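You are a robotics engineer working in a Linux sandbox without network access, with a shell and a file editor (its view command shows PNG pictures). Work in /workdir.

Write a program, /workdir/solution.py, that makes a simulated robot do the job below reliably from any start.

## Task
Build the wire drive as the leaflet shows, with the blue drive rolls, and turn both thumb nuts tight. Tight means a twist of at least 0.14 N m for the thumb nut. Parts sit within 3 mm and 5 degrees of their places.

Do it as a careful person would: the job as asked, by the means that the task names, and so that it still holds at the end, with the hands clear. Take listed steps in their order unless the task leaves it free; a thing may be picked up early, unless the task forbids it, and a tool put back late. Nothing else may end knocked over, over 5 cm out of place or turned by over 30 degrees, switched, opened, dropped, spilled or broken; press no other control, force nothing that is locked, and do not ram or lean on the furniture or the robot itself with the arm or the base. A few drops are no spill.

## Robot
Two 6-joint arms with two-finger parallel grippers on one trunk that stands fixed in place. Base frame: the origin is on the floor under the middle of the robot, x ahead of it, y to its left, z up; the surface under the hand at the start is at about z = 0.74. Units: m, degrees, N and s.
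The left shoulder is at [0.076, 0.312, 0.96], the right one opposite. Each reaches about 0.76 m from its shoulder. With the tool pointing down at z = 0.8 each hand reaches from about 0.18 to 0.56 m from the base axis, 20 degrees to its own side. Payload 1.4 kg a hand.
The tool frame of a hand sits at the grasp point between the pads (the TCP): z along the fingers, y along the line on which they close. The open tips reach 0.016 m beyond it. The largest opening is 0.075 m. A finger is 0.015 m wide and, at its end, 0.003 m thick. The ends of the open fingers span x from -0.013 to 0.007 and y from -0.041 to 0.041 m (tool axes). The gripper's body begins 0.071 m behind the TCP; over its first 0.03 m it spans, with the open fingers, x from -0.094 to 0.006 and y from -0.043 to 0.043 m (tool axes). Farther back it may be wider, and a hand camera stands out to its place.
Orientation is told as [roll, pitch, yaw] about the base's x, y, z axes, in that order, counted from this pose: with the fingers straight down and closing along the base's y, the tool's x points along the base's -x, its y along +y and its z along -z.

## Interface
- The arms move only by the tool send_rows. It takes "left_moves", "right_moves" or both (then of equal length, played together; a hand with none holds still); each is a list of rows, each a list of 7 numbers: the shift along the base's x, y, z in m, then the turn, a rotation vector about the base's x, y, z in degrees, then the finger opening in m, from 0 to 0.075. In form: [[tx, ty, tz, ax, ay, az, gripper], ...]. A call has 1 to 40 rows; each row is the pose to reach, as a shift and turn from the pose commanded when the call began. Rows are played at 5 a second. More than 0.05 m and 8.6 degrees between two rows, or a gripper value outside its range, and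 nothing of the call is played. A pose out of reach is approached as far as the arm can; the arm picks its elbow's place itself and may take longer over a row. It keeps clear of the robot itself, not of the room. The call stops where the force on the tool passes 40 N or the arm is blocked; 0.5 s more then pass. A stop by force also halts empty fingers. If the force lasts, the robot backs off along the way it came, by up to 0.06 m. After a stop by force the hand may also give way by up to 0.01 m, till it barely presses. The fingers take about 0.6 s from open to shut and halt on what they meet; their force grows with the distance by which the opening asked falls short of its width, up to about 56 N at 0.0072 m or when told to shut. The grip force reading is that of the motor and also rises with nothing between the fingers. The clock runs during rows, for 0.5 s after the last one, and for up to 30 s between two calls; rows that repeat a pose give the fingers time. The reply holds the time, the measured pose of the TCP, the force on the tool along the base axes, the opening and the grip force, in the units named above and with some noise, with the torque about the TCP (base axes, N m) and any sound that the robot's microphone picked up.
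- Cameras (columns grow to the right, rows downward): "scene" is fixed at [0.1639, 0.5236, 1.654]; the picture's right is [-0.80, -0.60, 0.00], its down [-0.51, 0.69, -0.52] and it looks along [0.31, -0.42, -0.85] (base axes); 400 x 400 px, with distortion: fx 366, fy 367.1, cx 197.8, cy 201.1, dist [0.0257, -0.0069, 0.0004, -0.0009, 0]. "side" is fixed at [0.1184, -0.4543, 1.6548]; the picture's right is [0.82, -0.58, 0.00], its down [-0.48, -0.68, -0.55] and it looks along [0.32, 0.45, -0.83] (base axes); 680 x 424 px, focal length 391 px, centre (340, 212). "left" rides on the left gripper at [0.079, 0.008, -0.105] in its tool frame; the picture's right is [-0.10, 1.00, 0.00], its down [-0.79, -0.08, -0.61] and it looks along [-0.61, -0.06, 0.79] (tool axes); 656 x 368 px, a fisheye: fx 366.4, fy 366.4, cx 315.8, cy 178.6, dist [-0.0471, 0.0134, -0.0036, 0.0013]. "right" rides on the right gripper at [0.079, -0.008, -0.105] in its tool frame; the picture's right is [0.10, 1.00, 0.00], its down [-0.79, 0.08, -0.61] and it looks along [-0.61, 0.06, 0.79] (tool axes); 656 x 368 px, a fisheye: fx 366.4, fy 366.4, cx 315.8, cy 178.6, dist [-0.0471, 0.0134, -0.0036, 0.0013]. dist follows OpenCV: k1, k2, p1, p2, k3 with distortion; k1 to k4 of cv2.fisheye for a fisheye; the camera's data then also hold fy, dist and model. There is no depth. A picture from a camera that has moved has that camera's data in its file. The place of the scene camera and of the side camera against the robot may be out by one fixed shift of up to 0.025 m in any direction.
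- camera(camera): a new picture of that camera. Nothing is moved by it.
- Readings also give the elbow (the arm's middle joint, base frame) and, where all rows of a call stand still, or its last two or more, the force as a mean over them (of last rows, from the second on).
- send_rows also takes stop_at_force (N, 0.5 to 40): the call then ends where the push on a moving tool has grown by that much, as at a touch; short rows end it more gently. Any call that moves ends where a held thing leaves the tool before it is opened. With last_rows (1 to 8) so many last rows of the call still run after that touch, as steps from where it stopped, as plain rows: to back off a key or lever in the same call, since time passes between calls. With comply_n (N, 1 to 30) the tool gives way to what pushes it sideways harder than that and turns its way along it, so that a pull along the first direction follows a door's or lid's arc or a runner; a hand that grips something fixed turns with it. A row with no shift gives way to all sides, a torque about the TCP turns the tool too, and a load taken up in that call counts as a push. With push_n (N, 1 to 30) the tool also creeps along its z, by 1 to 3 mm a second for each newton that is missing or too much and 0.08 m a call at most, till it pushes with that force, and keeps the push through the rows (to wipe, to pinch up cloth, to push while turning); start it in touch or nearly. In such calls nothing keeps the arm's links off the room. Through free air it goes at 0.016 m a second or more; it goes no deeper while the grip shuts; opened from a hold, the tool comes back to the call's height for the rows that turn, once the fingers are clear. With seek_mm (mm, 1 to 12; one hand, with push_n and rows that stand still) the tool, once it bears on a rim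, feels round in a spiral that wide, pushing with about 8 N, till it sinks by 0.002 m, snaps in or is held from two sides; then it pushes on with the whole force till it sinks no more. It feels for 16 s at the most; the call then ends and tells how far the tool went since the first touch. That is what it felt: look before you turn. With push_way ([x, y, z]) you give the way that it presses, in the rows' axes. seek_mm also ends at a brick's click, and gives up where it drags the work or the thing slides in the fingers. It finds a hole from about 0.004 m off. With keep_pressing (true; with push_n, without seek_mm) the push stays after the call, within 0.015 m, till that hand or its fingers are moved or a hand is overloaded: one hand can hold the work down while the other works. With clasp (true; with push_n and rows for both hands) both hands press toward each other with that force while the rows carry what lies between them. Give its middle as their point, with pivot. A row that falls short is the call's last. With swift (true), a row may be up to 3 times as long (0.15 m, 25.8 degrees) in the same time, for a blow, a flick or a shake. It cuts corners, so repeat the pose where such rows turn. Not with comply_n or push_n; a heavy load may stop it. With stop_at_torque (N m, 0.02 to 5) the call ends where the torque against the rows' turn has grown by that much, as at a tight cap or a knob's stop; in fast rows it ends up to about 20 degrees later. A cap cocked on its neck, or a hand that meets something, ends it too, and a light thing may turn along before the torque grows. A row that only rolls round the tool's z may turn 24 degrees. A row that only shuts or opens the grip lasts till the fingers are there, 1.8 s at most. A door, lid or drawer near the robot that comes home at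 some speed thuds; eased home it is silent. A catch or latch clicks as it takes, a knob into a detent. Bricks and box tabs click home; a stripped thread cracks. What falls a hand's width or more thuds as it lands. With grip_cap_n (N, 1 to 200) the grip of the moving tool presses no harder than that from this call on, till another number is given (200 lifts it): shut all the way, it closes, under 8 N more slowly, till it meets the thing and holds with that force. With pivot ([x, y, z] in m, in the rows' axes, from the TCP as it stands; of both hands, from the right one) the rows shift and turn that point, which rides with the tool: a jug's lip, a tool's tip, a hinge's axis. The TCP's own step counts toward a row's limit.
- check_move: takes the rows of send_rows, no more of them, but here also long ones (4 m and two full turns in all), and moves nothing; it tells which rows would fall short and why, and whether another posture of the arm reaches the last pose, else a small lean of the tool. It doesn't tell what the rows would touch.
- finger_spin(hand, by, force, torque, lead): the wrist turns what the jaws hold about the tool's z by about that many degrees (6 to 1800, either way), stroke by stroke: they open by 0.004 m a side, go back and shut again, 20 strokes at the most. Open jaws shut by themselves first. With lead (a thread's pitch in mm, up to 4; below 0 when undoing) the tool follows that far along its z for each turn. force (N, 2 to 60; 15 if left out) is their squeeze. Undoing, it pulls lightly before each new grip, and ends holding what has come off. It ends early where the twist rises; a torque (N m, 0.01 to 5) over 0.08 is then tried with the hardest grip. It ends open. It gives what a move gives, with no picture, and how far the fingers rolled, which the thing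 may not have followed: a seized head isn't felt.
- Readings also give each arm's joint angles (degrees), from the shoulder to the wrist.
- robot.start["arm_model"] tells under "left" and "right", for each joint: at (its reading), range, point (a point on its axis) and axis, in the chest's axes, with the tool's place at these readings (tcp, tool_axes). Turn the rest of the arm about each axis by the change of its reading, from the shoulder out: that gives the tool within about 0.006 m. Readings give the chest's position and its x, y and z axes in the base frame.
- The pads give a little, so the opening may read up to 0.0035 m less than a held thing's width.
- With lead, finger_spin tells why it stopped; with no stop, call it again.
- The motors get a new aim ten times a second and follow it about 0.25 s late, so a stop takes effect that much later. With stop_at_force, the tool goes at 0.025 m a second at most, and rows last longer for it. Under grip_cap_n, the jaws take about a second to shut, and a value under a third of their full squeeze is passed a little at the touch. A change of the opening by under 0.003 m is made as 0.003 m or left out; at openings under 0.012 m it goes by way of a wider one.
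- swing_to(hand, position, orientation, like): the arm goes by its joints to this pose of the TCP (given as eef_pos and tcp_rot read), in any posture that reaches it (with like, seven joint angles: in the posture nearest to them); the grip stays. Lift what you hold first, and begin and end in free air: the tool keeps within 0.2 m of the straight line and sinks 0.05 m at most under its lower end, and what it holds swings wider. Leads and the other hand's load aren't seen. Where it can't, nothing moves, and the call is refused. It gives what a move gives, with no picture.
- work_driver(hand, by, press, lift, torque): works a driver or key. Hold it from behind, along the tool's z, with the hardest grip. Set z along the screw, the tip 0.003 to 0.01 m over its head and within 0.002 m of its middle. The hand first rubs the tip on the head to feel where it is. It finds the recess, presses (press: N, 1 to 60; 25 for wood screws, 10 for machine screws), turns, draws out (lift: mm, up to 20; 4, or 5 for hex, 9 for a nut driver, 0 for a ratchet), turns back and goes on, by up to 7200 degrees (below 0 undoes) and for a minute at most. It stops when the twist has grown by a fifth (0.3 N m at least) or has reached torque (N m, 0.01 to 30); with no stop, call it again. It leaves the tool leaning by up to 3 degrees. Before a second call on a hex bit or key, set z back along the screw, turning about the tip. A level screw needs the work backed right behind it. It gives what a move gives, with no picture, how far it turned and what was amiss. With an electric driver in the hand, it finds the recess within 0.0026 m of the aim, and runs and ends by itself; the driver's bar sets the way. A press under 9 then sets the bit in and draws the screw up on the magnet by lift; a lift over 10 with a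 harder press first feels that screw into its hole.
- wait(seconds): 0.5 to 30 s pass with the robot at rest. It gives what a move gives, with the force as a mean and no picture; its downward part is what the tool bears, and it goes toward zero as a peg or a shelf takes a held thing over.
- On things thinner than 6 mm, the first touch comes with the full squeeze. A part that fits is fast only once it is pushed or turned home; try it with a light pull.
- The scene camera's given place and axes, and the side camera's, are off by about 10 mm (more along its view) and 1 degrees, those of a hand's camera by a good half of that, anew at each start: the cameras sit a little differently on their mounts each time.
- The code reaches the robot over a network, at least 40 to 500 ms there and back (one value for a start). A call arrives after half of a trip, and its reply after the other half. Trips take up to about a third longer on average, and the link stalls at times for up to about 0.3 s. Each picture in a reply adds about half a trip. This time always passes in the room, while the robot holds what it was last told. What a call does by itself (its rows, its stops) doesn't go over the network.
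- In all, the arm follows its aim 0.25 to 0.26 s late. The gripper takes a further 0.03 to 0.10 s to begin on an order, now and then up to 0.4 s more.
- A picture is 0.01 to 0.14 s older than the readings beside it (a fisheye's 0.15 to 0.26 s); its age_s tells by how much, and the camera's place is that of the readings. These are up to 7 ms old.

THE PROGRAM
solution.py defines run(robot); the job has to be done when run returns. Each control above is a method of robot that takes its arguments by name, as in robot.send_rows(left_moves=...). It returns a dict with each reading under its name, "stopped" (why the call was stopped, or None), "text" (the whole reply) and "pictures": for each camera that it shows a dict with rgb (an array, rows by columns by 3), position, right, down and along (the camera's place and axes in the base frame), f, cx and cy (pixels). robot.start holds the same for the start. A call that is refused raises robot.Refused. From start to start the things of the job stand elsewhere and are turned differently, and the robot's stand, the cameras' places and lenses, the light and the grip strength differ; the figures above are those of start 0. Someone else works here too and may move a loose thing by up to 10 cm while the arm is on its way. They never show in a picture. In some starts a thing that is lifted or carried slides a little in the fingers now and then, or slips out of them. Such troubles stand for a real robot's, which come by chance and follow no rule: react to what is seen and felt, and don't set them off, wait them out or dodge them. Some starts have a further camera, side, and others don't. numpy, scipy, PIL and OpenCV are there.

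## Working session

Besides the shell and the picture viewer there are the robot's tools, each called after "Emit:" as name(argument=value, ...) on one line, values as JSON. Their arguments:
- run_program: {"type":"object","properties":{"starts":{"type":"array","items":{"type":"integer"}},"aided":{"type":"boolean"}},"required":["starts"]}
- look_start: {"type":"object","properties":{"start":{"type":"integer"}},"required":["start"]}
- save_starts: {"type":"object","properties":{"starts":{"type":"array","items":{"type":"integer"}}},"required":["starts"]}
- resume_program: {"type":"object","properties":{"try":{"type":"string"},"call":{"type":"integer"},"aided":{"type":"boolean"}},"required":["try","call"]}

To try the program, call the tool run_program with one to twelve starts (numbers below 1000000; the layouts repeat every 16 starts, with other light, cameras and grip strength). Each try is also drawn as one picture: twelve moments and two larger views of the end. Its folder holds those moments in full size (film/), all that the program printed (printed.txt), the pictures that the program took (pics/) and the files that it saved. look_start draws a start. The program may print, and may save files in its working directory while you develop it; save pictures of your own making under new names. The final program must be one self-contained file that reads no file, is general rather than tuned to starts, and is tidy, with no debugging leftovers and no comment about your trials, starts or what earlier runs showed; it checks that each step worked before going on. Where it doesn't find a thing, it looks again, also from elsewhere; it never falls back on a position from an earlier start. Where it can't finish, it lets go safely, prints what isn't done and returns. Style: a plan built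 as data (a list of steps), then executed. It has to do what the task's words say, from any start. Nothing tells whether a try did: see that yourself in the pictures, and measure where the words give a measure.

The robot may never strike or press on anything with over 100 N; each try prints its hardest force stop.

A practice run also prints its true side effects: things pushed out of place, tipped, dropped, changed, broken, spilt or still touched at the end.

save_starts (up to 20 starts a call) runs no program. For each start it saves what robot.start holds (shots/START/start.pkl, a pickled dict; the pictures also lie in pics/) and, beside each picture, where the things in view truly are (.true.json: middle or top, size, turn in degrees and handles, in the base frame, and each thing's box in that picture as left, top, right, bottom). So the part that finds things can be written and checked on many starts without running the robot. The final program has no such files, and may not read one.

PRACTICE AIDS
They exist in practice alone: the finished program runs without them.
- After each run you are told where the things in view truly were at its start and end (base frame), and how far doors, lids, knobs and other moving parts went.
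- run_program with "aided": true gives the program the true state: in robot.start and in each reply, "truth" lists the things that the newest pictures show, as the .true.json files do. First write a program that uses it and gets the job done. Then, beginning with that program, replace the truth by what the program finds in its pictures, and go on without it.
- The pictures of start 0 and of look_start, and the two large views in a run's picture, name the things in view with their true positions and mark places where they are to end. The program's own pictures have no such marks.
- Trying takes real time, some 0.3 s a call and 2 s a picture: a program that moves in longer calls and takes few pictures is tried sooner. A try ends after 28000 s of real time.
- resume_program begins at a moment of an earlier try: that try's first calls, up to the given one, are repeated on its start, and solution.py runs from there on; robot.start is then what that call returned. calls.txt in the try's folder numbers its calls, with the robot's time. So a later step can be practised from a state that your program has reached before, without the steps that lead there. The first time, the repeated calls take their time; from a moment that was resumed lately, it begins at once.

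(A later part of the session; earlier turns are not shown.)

```bash
cd /workdir && cat src/d_view.py src/e_chain.py src/f_arm.py
```

```text
# ---------------------------------------------------------------- pictures and fitting shapes to them

class View:
    """One picture with its lens; frame is the camera's pose in the base frame."""

    def __init__(self, picture):
        self.rgb = np.asarray(picture["rgb"])[:, :, :3]
        self.size = np.array(self.rgb.shape[1::-1])
        self.focal = np.array([picture["f"], picture.get("fy") or picture["f"]], float)
        self.middle = np.array([picture["cx"], picture["cy"]], float) - 0.5
        self.fisheye = picture.get("model") == "fisheye"
        given = picture.get("dist")
        self.dist = np.zeros(5) if given is None else np.asarray(given, float)
        u, _, v = np.linalg.svd(np.array([picture[k] for k in ("right", "down", "along")], float).T)
        self.given = pose(np.asarray(picture["position"], float) * 1000, u @ v)
        self.frame = self.given
        self.covers = []

    def pixels(self, points):
        """Pixels of points given in the camera's own frame."""
        d = self.dist
        if self.fisheye:
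            r = np.hypot(points[..., 0], points[..., 1]) + 1e-9
            t = np.arctan2(r, points[..., 2])
            s = t * t
            flat = points[..., :2] * (t * (1 + s * (d[0] + s * (d[1] + s * (d[2] + s * d[3])))) / r)[..., None]
        else:
            flat = points[..., :2] / np.maximum(points[..., 2:], 1e-6)
            s = np.minimum((flat ** 2).sum(-1, keepdims=True), 2.0)
            flat = flat * (1 + s * (d[0] + s * (d[1] + s * d[4])))
        return flat * self.focal + self.middle

    def project(self, points):
        return self.pixels(apply(inv(self.frame), points))

    def rays(self, pixels):
        """Directions in the base frame."""
        d = self.dist
        flat = (np.asarray(pixels, float) - self.middle) / self.focal
        bent = norm(flat, axis=-1, keepdims=True) + 1e-9
        t = bent
        for _ in range(6):
            s = t * t
            t = bent / (1 + s * (d[0] + s * (d[1] + s * (d[2] + s * d[3] if self.fisheye else d[4]))))
        t = t if self.fisheye else np.arctan(t)
        return np.concatenate([flat / bent * np.sin(t), np.cos(t)], -1) @ self.frame[:3, :3].T

    def on_level(self, pixels, z):
        way = self.rays(pixels)
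        return self.frame[:3, 3] + way * (z - self.frame[2, 3]) / np.minimum(way[..., 2:], -1e-3)

    def inside(self, pixels, margin=2):
        return np.all((pixels >= margin) & (pixels <= self.size - 1 - margin), axis=-1)

    @property
    @functools.lru_cache(maxsize=5)
    def tensor(self):
        """Squared colour gradients (xx, xy, yy) at twice the picture's size, in units of a faint edge."""
        colour = self.rgb.astype(np.float32) * np.float32(110 / np.clip(np.median(self.rgb[..., 1]), 50, 160))
        colour = cv2.transform(colour, np.float32([[0.4, 0.4, 0.2], [0.6, -0.6, 0], [0.3, 0.3, -0.6]]))
        colour = cv2.GaussianBlur(cv2.resize(colour, None, fx=2, fy=2, interpolation=cv2.INTER_CUBIC), (0, 0), 1.0)
        gx, gy = (cv2.Scharr(colour, cv2.CV_32F, *order, scale=1 / 16) for order in ((1, 0), (0, 1)))
        add = np.ones((1, 3), np.float32)
        tensor = cv2.merge([cv2.transform(a * b, add) for a, b in ((gx, gx), (gx, gy), (gy, gy))])
        grain = math.sqrt(np.percentile(tensor[::7, ::7, 0] + tensor[::7, ::7, 2], 35))
        tensor /= np.float32((2.0 + 1.5 * grain) ** 2)
        return tensor

    def strength(self, pixels, normals):
        """Gradient across the normals, and how purely it runs that way; pixels is (n, m, 2)."""
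        t = cv2.remap(self.tensor, (pixels * 2 + 0.5).astype(np.float32), None, cv2.INTER_LINEAR)
        x, y = normals[:, :1], normals[:, 1:]
        across = np.maximum(t[..., 0] * x * x + 2 * t[..., 1] * x * y + t[..., 2] * y * y, 0)
        return np.sqrt(across), across / (t[..., 0] + t[..., 2] + 1e-6)

    def candidates(self, pixels, normals, reach):
        """Offsets along the normals of the edges within reach, and their weights."""
        offsets = np.arange(-reach - 0.5, reach + 0.6, 0.5)
        s, pure = self.strength(pixels[:, None] + offsets[None, :, None] * normals[:, None], normals)
        a, b, c = s[:, :-2], s[:, 1:-1], s[:, 2:]
        peak = (b > a) & (b >= c)
        fine = 0.25 * (c - a) / np.maximum(2 * b - a - c, 1e-6)
        return offsets[1:-1] + np.where(peak, fine, 0), peak * pure[:, 1:-1] ** 5 * b * b / (1 + b * b)

    @property
    @functools.lru_cache(maxsize=8)
    def maps(self):
        """Thinned and blurred edges for each of eight directions, at half size."""
        t = cv2.resize(self.tensor, tuple(map(int, self.size)), interpolation=cv2.INTER_AREA)
        total, maps = t[..., 0] + t[..., 2] + 1e-6, []
        for a in np.arange(8) * math.pi / 8:
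            x, y = math.cos(a), math.sin(a)
            across = t[..., 0] * x * x + 2 * t[..., 1] * x * y + t[..., 2] * y * y
            pure = (across / total) ** 2
            edge = cv2.dilate(pure ** 2 * pure * across / (3 + across), np.ones((2, 2), np.uint8), anchor=(0, 0))[::2, ::2]
            maps.append(cv2.GaussianBlur(edge, (0, 0), 0.9) - 0.7 * cv2.GaussianBlur(edge, (0, 0), 4))
        return np.array(maps)


def outline(view, shape, place, others=()):
    """The shape's visible edge points: in its own frame, their pixels, the normals there, and pixels per mm."""
    to_camera = inv(view.frame) @ place
    eye = inv(to_camera)[:3, 3]
    points, tangents = shape.edges(eye)
    seen = apply(to_camera, points)
    keep = (seen[:, 2] > 5) & view.inside(view.pixels(seen), 3)
    points, tangents = points[keep], tangents[keep]
    keep = ~shape.hides(eye, points)
    for group, grow in ((others, 0.4), (view.covers, 1.2)):
        for other, where in group:
            if keep.any():
                change = inv(where) @ place
                keep[keep] = ~other.hides(apply(change, eye), apply(change, points[keep]), grow)
    points, tangents = points[keep], tangents[keep]
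    seen = apply(to_camera, points)
    pixels = view.pixels(seen)
    way = view.pixels(seen + 0.1 * tangents @ to_camera[:3, :3].T) - pixels
    length = norm(way, axis=1) + 1e-9
    return points, pixels, np.c_[-way[:, 1], way[:, 0]] / length[:, None], length * 10


def evidence(view, shape, place, others, sigma):
    """Normal equations for a small move of the shape in its own frame; its matched and its whole edge length."""
    points, pixels, normals, scale = outline(view, shape, place, others)
    if len(points) < 4:
        return np.zeros((6, 6)), np.zeros(6), 0.0, 0.0
    offsets, weights = view.candidates(pixels, normals, math.ceil(2.5 * sigma))
    weights = weights * np.exp(-offsets ** 2 / (2 * sigma ** 2))
    total = weights.sum(1)
    miss = (weights * offsets).sum(1) / (total + 1e-9)
    length = np.minimum(scale * shape.step, 5.0)
    trust = total / (total + 0.15) * length / (12 * sigma ** 2)
    to_camera = inv(view.frame) @ place
    seen = apply(to_camera, points)
    slope = np.stack([((view.pixels(seen + 0.01 * to_camera[:3, k]) - pixels) * normals).sum(1) for k in range(3)], 1) * 100
    rows = np.hstack([slope, cross(points, slope)])
    return (rows.T * trust) @ rows, rows.T @ (trust * miss), (weights.max(1) * length).sum(), length.sum()


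class Fit:
    def __init__(self, place, score, length, information):
        self.place, self.score, self.length, self.information = place, score, length, information
        self.gain = (score - 0.2) * length


def belief(shifts, turns, place=np.eye(4)):
    """Information for standard deviations along (mm) and about (degrees) the axes in which a shape has this place."""
    change = np.kron(np.eye(2), place[:3, :3])
    return change.T @ np.diag(np.r_[np.broadcast_to(shifts, 3), np.radians(np.broadcast_to(turns, 3))] ** -2.0) @ change


def fit(views, shape, start, prior, others=(), expected=None, sigmas=(3, 2, 1.4, 1, 0.8, 0.8)):
    """Moves the shape from start until its edges lie on those of the pictures."""
    place, expected = start, start if expected is None else expected
    for sigma in sigmas:
        for _ in range(2):
            left, right, matched, length = map(sum, zip(*(evidence(v, shape, place, others, sigma) for v in views)))
            step = np.linalg.solve(left + prior, right - prior @ untwist(inv(expected) @ place))
            place = place @ twist(step)
            if step @ left @ step < 0.05:
                break
    return Fit(place, matched / max(length, 1e-6), length, left)


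def best_slides(view, shape, place, others, reach, count=3):
    """The slides of the shape's picture, within reach pixels, at which its edges match best."""
    _, pixels, normals, scale = outline(view, shape, place, others)
    if len(pixels) < 8:
        return []
    pick = slice(None, None, max(1, len(pixels) // 300))
    pixels, normals, scale = pixels[pick], normals[pick], np.minimum(scale[pick] * shape.step, 5.0)
    r = int(reach / 2) + 1
    maps = np.pad(view.maps, ((0, 0), (r, r + 1), (r, r + 1)))
    way = np.round(np.arctan2(normals[:, 1], normals[:, 0]) * 8 / math.pi).astype(int) % 8
    total = np.zeros((2 * r + 1, 2 * r + 1), np.float32)
    for k, (u, v), weight in zip(way, np.round((pixels - 0.5) / 2).astype(int), scale / scale.sum()):
        total += maps[k, v:v + 2 * r + 1, u:u + 2 * r + 1] * np.float32(weight)
    rows, columns = np.nonzero(total >= cv2.dilate(total, np.ones((5, 5), np.uint8)))
    order = np.argsort(-total[rows, columns])[:count]
    middle = pixels.mean(0)
    return [(total[rows[i], columns[i]], middle, middle + 2.0 * np.array([columns[i] - r, rows[i] - r])) for i in order]


def swung(view, place, old, new):
    """The place turned about the camera so that what showed at pixel old shows at pixel new."""
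    about = pose(view.frame[:3, 3])
    return about @ pose(axes=rot(cross(view.rays(old), view.rays(new)))) @ inv(about) @ place


def search(view, shape, guesses, reach, prior, others=(), count=3, sigmas=(4, 3, 2, 1.4, 1, 0.8)):
    """The best fit of the shape within reach pixels of any of the guesses."""
    starts = [(score, swung(view, guess, old, new)) for guess in guesses
              for score, old, new in best_slides(view, shape, guess, others, reach, 2)]
    fits = [fit([view], shape, start, prior, others, sigmas=sigmas)
            for _, start in sorted(starts, key=lambda s: -s[0])[:count]]
    return max(fits, key=lambda f: f.gain, default=Fit(guesses[0], 0.0, 0.0, np.zeros((6, 6))))


def nearer(view, place, share):
    eye = view.frame[:3, 3]
    return pose(eye + share * (place[:3, 3] - eye), place)


# ---------------------------------------------------------------- an arm's joints

JOINTS = [0, 1, 3, 4, 5, 6]


class Chain:
    """The six joints of one arm: a swivel, three parallel hinges, and two wrist axes that meet."""

    def __init__(self, start, side):
        model = start["arm_model"][side]
        chest = pose(np.array(start["chest position"]) * 1000, np.array(start["chest axes"]).T)
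        self.rest = np.array(model["at"], float)[JOINTS]
        self.range = np.array(model["range"], float)[JOINTS]
        self.points = apply(chest, np.array(model["point"])[JOINTS] * 1000)
        self.axes = np.array([unit(chest[:3, :3] @ a) for a in np.array(model["axis"])[JOINTS]])
        u, _, v = np.linalg.svd(np.array(model["tool_axes"]).T)
        self.tool = chest @ pose(np.array(model["tcp"]) * 1000, u @ v)
        along = np.linalg.lstsq(np.c_[self.axes[5], -self.axes[4]], self.points[4] - self.points[5], rcond=None)[0]
        wrist = self.points[5] + along[0] * self.axes[5]
        self.wrist = apply(inv(self.tool), wrist)
        self.base = self.points[0] * (1, 1, 0)
        out = cross(self.axes[1], np.array([0, 0, 1.0]))
        joints = [complex(p[2], (p - self.base) @ out) for p in (*self.points[1:4], wrist)]
        self.shoulder, self.links = joints[0], np.abs(np.diff(joints))
        self.zero = 0.0
        self.signs = np.array([np.sign(self.axes[0, 2]), 1, 1, 1, 1, 1])
        for k in (4, 5):
            change = self.solve(self.forward(self.rest + np.eye(6)[k])) - self.solve(self.tool)
            self.signs[k] = np.sign(change[k])
        self.zero = self.rest - self.solve(self.tool)

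    def frames(self, q):
        """How each link has moved from its rest, and the joints' points and axes."""
        moved, points, axes = np.eye(4), [], []
        for point, axis, change in zip(self.points, self.axes, np.radians(q - self.rest)):
            points.append(apply(moved, point))
            axes.append(moved[:3, :3] @ axis)
            r = rot(axis * change)
            moved = moved @ pose(point - r @ point, r)
        return moved, np.array(points), np.array(axes)

    def forward(self, q):
        return self.frames(q)[0] @ self.tool

    def nudge(self, q, move):
        """The joints' turns that shift the tool by this much to first order, held in check near the straight elbow."""
        swivel, upper, bend, wrist, aside, _ = np.radians((q - self.zero) * self.signs).tolist()
        a, b, c = (cmath.rect(*link) for link in zip(self.links, (upper, upper + bend, upper + bend + wrist)))
        flat = complex(*move[:2]) * cmath.rect(1, -swivel)
        swing, last = flat.imag / (self.shoulder + a + b + c).imag, c / abs(c)
        pitch = swing * last.real * math.tan(aside)
        span = (complex(move[2], flat.real) - 1j * c * pitch) / abs(a * b) * math.sin(bend) / (math.sin(bend) ** 2 + 0.009)
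        first, second = (span * b.conjugate()).real, -(span * a.conjugate()).real
        return self.signs * np.degrees([swing, first, second - first, pitch - second, -swing * last.imag, swing * last.real / math.cos(aside)])

    def bend(self, q):
        return q[2] - self.zero[2]

    def solve(self, tool):
        """The joint angles for a tool pose; out of reach, the elbow's bend is negative."""
        wrist = apply(tool, self.wrist) - self.base
        swivel = math.atan2(wrist[1], wrist[0])
        out, side = np.array([math.cos(swivel), math.sin(swivel), 0]), np.array([-math.sin(swivel), math.cos(swivel), 0])
        z = tool[:3, 2]
        last = complex(z[2], z @ out)
        span = complex(wrist[2], wrist @ out) - self.links[2] * last / abs(last) - self.shoulder
        a, b = self.links[:2]
        cosine = (abs(span) ** 2 - a * a - b * b) / (2 * a * b)
        bend = math.acos(max(cosine, -1.0)) if cosine < 1 else -math.sqrt(2 * (cosine - 1))
        upper = np.angle(span) - math.atan2(b * math.sin(bend), a + b * math.cos(bend))
        hinge = unit(cross(side, z))
        roll = math.atan2(tool[:3, 1] @ hinge, tool[:3, 0] @ hinge)
        angles = np.degrees([swivel, upper, bend, np.angle(last) - upper - bend, math.asin(z @ side), roll])
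        middle = self.range.mean(1)
        return middle + wrap(self.signs * angles + self.zero - middle)


# ---------------------------------------------------------------- moving one arm

# The joints stick within about these angles of their aim. Shaking the aim by as much lets them creep to it.
STICKING = np.array([0.28, 0.62, -0.52, 0.6, 0.4, 0.45])
STIFFNESS = np.array([1400.0, 1400, 1500, 165, 165, 165])  # N mm per degree
FADING = (2.2, -2.0, 1.8, -1.6, 1.4, -1.2, 1.0, -0.8, 0.0, 0.0)
TABLE_HEIGHT = 740.0
LEAST_BEND = 10.0
FOLD = np.array([0, -0.49, 1, -0.51, 0, 0])  # bends the elbow and draws the hand straight in
DEGREES = np.r_[np.ones(3), np.full(3, math.pi / 180)]
# What the readings miss: the six joints' offsets, the flange's shift and turn, a shift that the joints make, and the foot's tilt.
# That shift and the swivel's offset mostly make up for the way the wrist's offsets displace the tool.
USUAL_ERRORS = np.r_[0, 0.06, 0.45, 0, 0, 0, -0.8, 0, -4.1, 0, 0.2, 0, 4.5, 0, -8.8, 0, -1.04]
ERROR_SPREADS = np.diag([0.3, 0.35, 0.4, 3, 1.8, 2.6, 1, 0.9, 0.8, 0.2, 0.2, 0.12, 2.2, 2.6, 1.5, 0.2, 0.3])
ERROR_SPREADS[[0, 12, 14], [4, 3, 3]] = 0.3 * 1.8, 4.3 * 3, -0.62 * 3


class Trouble(Exception):
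    """A step did not work out."""


def read_pose(reply, side):
    roll, pitch, yaw = reply[side + "_tcp_rot"]
    return pose(np.array(reply[side + "_eef_pos"]) * 1000, turn("z", yaw) @ turn("y", pitch) @ turn("x", roll) @ DOWN)


def pointing(yaw, tilt):
    """The tool pointing down, then tipped away from its camera and turned about the upright."""
    return turn("z", yaw) @ turn("y", -tilt) @ DOWN


def mount_of(view, tool, opening):
    """The camera's true pose in the tool's frame, from where the fingers show in its picture."""
    view.frame = given = inv(tool) @ view.given
    shape, fits = hand_shape(round(opening)), []
    for depth in (-14, -7, 0, 7, 14):
        place = pose(given[:3, 2] * depth)
        for _, old, new in best_slides(view, shape, place, (), 50, 2):
            start = pose(place[:3, 3] + (view.rays(new) - view.rays(old)) * 110)
            fits.append(fit([view], shape, start, belief(7, 0.35), expected=np.eye(4), sigmas=(4, 3, 2, 1.4, 1, 0.8)))
    return inv(max(fits, key=lambda f: f.score).place) @ given


def flex(angles):
    """How far the joints give under the arm's weight beyond what their motors read."""
    upper, fore, hand = np.sin(np.radians(np.cumsum(angles[1:4])))
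    return np.array([0, 0.59 * upper + 0.11 * fore + 0.22 * hand, 0.16 * fore + 0.08 * hand, 0.23 * hand, 0, 0])


class Arm:
    """Moves the tool to true poses, making up for the joints' friction and for the errors of their readings."""

    def __init__(self, robot, side, start):
        self.robot, self.side = robot, side
        self.chain = Chain(start, side)
        self.set_errors(USUAL_ERRORS)
        self.sag = np.array([0, -0.2, -0.12, 0, 0, 0])
        self.update(start)
        self.command, self.lead, self.load = self.read, np.zeros(6), None
        self.outward = 1 if side == "left" else -1
        self.home = self.polar(40 * self.outward, 270, TABLE_HEIGHT + 250, 0)
        self.asked = min(self.opening, 75.0)
        self.lens = View(start["pictures"][side])
        self.mount = mount_of(self.lens, self.read, self.opening)

    def polar(self, bearing, radius, height, tilt, yaw=0):
        """The tool's pose this far from the arm's foot, facing away from it."""
        return pose(apply(pose(self.chain.base, turn("z", bearing)), (radius, 0, height)), pointing(bearing + yaw, tilt))

    def cloud(self, opening):
        return hand_cloud(round(opening), self.outward)

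    def update(self, reply):
        self.reply = reply
        self.read = read_pose(reply, self.side)
        self.opening = reply[self.side + "_opening"] * 1000
        self.moment = np.array(reply[self.side + "_moment"], float)

    def foot(self, errors):
        middle = self.chain.base + (0, 0, TABLE_HEIGHT + 130)
        return pose(middle + (0, 0, 6.2), rot(np.radians([*errors[15:], 0]))) @ pose(-middle)

    def set_errors(self, errors):
        self.errors, self.ends = errors, (self.foot(errors), twist(errors[6:12] * DEGREES))
        self.undo = [inv(end) for end in self.ends]

    def drift(self, readings, errors):
        """How far the joints truly stand from these readings."""
        return errors[:6] + flex(readings) + self.chain.nudge(readings, errors[12:15])

    def true(self, readings, errors):
        """The tool's pose at these readings."""
        return self.foot(errors) @ self.chain.forward(readings + self.drift(readings, errors)) @ twist(errors[6:12] * DEGREES)

    def angles(self, tool):
        """The joints' true angles at this true pose."""
        return self.chain.solve(self.undo[0] @ tool @ self.undo[1])

    def pose_at(self, angles):
        return self.ends[0] @ self.chain.forward(angles) @ self.ends[1]

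    def angles_read(self, read):
        """The joints' true angles when the robot tells this pose."""
        readings = self.chain.solve(read)
        return readings + self.drift(readings, self.errors)

    def pull(self, angles):
        """The elbow's true bend falls short of its reading by about this number, divided by that reading."""
        return -45 * self.chain.nudge(angles + FOLD * (45 - self.chain.bend(angles)), self.errors[12:15])[2]

    def spare(self, angles):
        """The part of the elbow's bend that commands can still take out."""
        square = self.chain.bend(angles) * abs(self.chain.bend(angles)) + 4 * min(self.pull(angles), 0)
        return math.copysign(math.sqrt(abs(square)), square)

    def readings(self, angles):
        """The readings at these true angles, or as near to them as the arm can stretch."""
        pull, wanted = self.pull(angles), self.chain.bend(angles)
        bend = max(wanted, math.sqrt(LEAST_BEND ** 2 - 4 * min(pull, 0)))
        readings = angles + FOLD * ((bend + math.sqrt(bend ** 2 + 4 * pull)) / 2 - wanted)
        for _ in range(4):
            readings = angles + FOLD * (bend - wanted) - self.drift(readings, self.errors)
        return readings

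    def drawn_in(self, tool):
        """The pose, moved toward the arm's foot as far as it takes to bring it within reach."""
        inward = pose(unit((self.chain.base - tool[:3, 3]) * (1, 1, 0)) * 2)
        for _ in range(100):
            if self.spare(self.angles(tool)) > LEAST_BEND:
                break
            tool = inward @ tool
        return tool

    @property
    def tool(self):
        return self.pose_at(self.angles_read(self.read))

    @property
    def aim(self):
        return self.pose_at(self.angles_read(self.command) - self.lead)

    def look(self):
        view = View(self.robot.camera(camera=self.side)["pictures"][self.side])
        view.arm, view.readings, view.hand = self, self.chain.solve(self.read), hand_shape(round(self.opening))
        return self.placed(view)

    def placed(self, view):
        """Sets the view's pose by what is now known of the arm."""
        view.tool = self.true(view.readings, self.errors)
        view.frame = view.tool @ self.mount
        view.covers = [(view.hand, view.tool)]
        return view

    def lead_for(self, angles, press):
        """How far the joints' aims must lead to bear the load's weight, and to press its foot down with this force."""
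        if self.load is None:
            return self.sag.copy()
        moved, points, axes = self.chain.frames(angles)
        place, kind = moved @ self.chain.tool @ self.load.held, self.load.kind
        middle, foot = (cross(axes, point - points)[:, 2] for point in apply(place, (kind.shape.centre, (0, 0, 0))))
        return self.sag + (middle * kind.weight - foot * press) / STIFFNESS

    def play(self, tools, shakes=(), opening=None, presses=0.0, **options):
        """Sends the poses as rows, the last of them shaken."""
        self.asked = self.asked if opening is None else float(np.clip(opening, 0, 75))
        shakes = np.r_[np.zeros(len(tools) - len(shakes)), shakes]
        low, high = (self.chain.range + (2, -2)).T
        size = 3 if options.get("swift") else 1
        last, commands = self.chain.solve(self.command), [self.command]
        for tool, shake, press in zip(tools, shakes, np.broadcast_to(presses, len(tools))):
            q = self.angles(tool)
            self.lead = self.lead_for(q, press)
            q = np.clip(self.readings(q + self.lead + STICKING * shake), low, high)
            for count in itertools.count(1):
                steps = commands[-1:] + [self.chain.forward(last + (q - last) * (k + 1) / count) for k in range(count)]
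                if all(norm((b - a)[:3, 3]) < 48 * size and angle(b @ inv(a)) < 8.4 * size for a, b in zip(steps, steps[1:])):
                    break
            last, commands = q, commands + steps[1:]
        del commands[0]
        for first in range(0, len(commands), 40):
            part = commands[first:first + 40]
            rows = [[*((c[:3, 3] - self.command[:3, 3]) / 1000).tolist(),
                     *np.degrees(rotvec(c @ inv(self.command))).tolist(), self.asked / 1000] for c in part]
            self.update(self.robot.send_rows(**{self.side + "_moves": rows}, **options))
            self.command = part[-1]
            if self.reply["stopped"] or "out of reach" in self.reply["text"]:
                self.command, self.lead = self.read, np.zeros(6)
                return False
        return True

    def way(self, *goals, step=40.0, begin=None):
        """Poses along straight lines that bend round the arm's own foot, turning as the joints do."""
        here, tools = self.aim if begin is None else begin, []
        for goal in goals:
            a, b = self.angles(here), self.angles(goal)
            turned = sum(angle(self.chain.forward(a + (b - a) * (k + 1) / 4) @ inv(self.chain.forward(a + (b - a) * k / 4)))
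                         for k in range(4))
            count = max(math.ceil(norm(goal[:3, 3] - here[:3, 3]) / step), math.ceil(turned / 6.5),
                        math.ceil(np.abs(b - a).max() / 9), 1)
            least = min(330, *(norm((end[:3, 3] - self.chain.base)[:2]) for end in (here, goal)))
            for share in np.arange(1, count) / count:
                point = here[:3, 3] + share * (goal[:3, 3] - here[:3, 3]) - self.chain.base
                point[:2] *= max(1, least / norm(point[:2]))
                tools.append(pose(point + self.chain.base, self.pose_at(a + share * (b - a))))
            tools.append(goal)
            here = goal
        return tools

    def follow(self, tools, shakes=(), opening=None):
        if not self.play(tools, shakes, opening):
            raise Trouble("the %s arm stopped short: %s" % (self.side, self.reply["stopped"] or "out of reach"))

    def go(self, *goals, opening=None, step=40.0):
        """Goes there with gentle starts and stops, which don't set the arm swinging."""
        ends = [self.angles(tool) for tool in [self.aim] * 5 + self.way(*goals, step=step) + [goals[-1]] * 5]
        angles = np.vstack([np.linspace(a, b, int(np.abs(b - a).max() / 10) + 2)[1:] for a, b in zip(ends, ends[1:])])
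        eased = [np.average(angles[k:k + 5], axis=0, weights=(1, 2, 3, 2, 1)) for k in range(len(angles) - 4)]
        self.follow([self.pose_at(q) for q in eased], opening=opening)

    def rest(self):
        """Waits till the arm has stopped swinging: a picture is older than the readings beside it."""
        moves = [math.inf]
        while max(moves[-2:]) > 0.6 and len(moves) < 14:
            before = self.read
            self.update(self.robot.wait(seconds=(0.8, 0.5)[len(moves) % 2]))
            moves.append(norm((self.read - before)[:3, 3]))
        LOG("rest", *np.round(moves[1:], 1))

    def settle(self, *goals, step=3.5, free=False):
        """Creeps there and comes to rest in the middle of the friction, so that further small moves are exact.

        What the joints then lack is added to their sag, unless it is so much that the hand may be touching something.
        """
        tools = self.way(*goals, step=step)
        self.follow(tools + [goals[-1]] * len(FADING), np.r_[1.3 * (-1.0) ** np.arange(len(tools), 0, -1), FADING])
        miss = self.angles_read(self.command) - self.angles_read(self.read) - self.lead
        LOG("settled", self.side, miss, self.sag, self.chain.bend(self.angles_read(self.read)))
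        if free or np.abs(miss).max() < 1.0:
            self.sag += 0.6 * np.clip(miss, -2, 2) - 0.25 * np.clip(miss, -0.7, 0.7)

    def grip(self, opening, **options):
        self.play([self.aim], opening=opening, **options)
```

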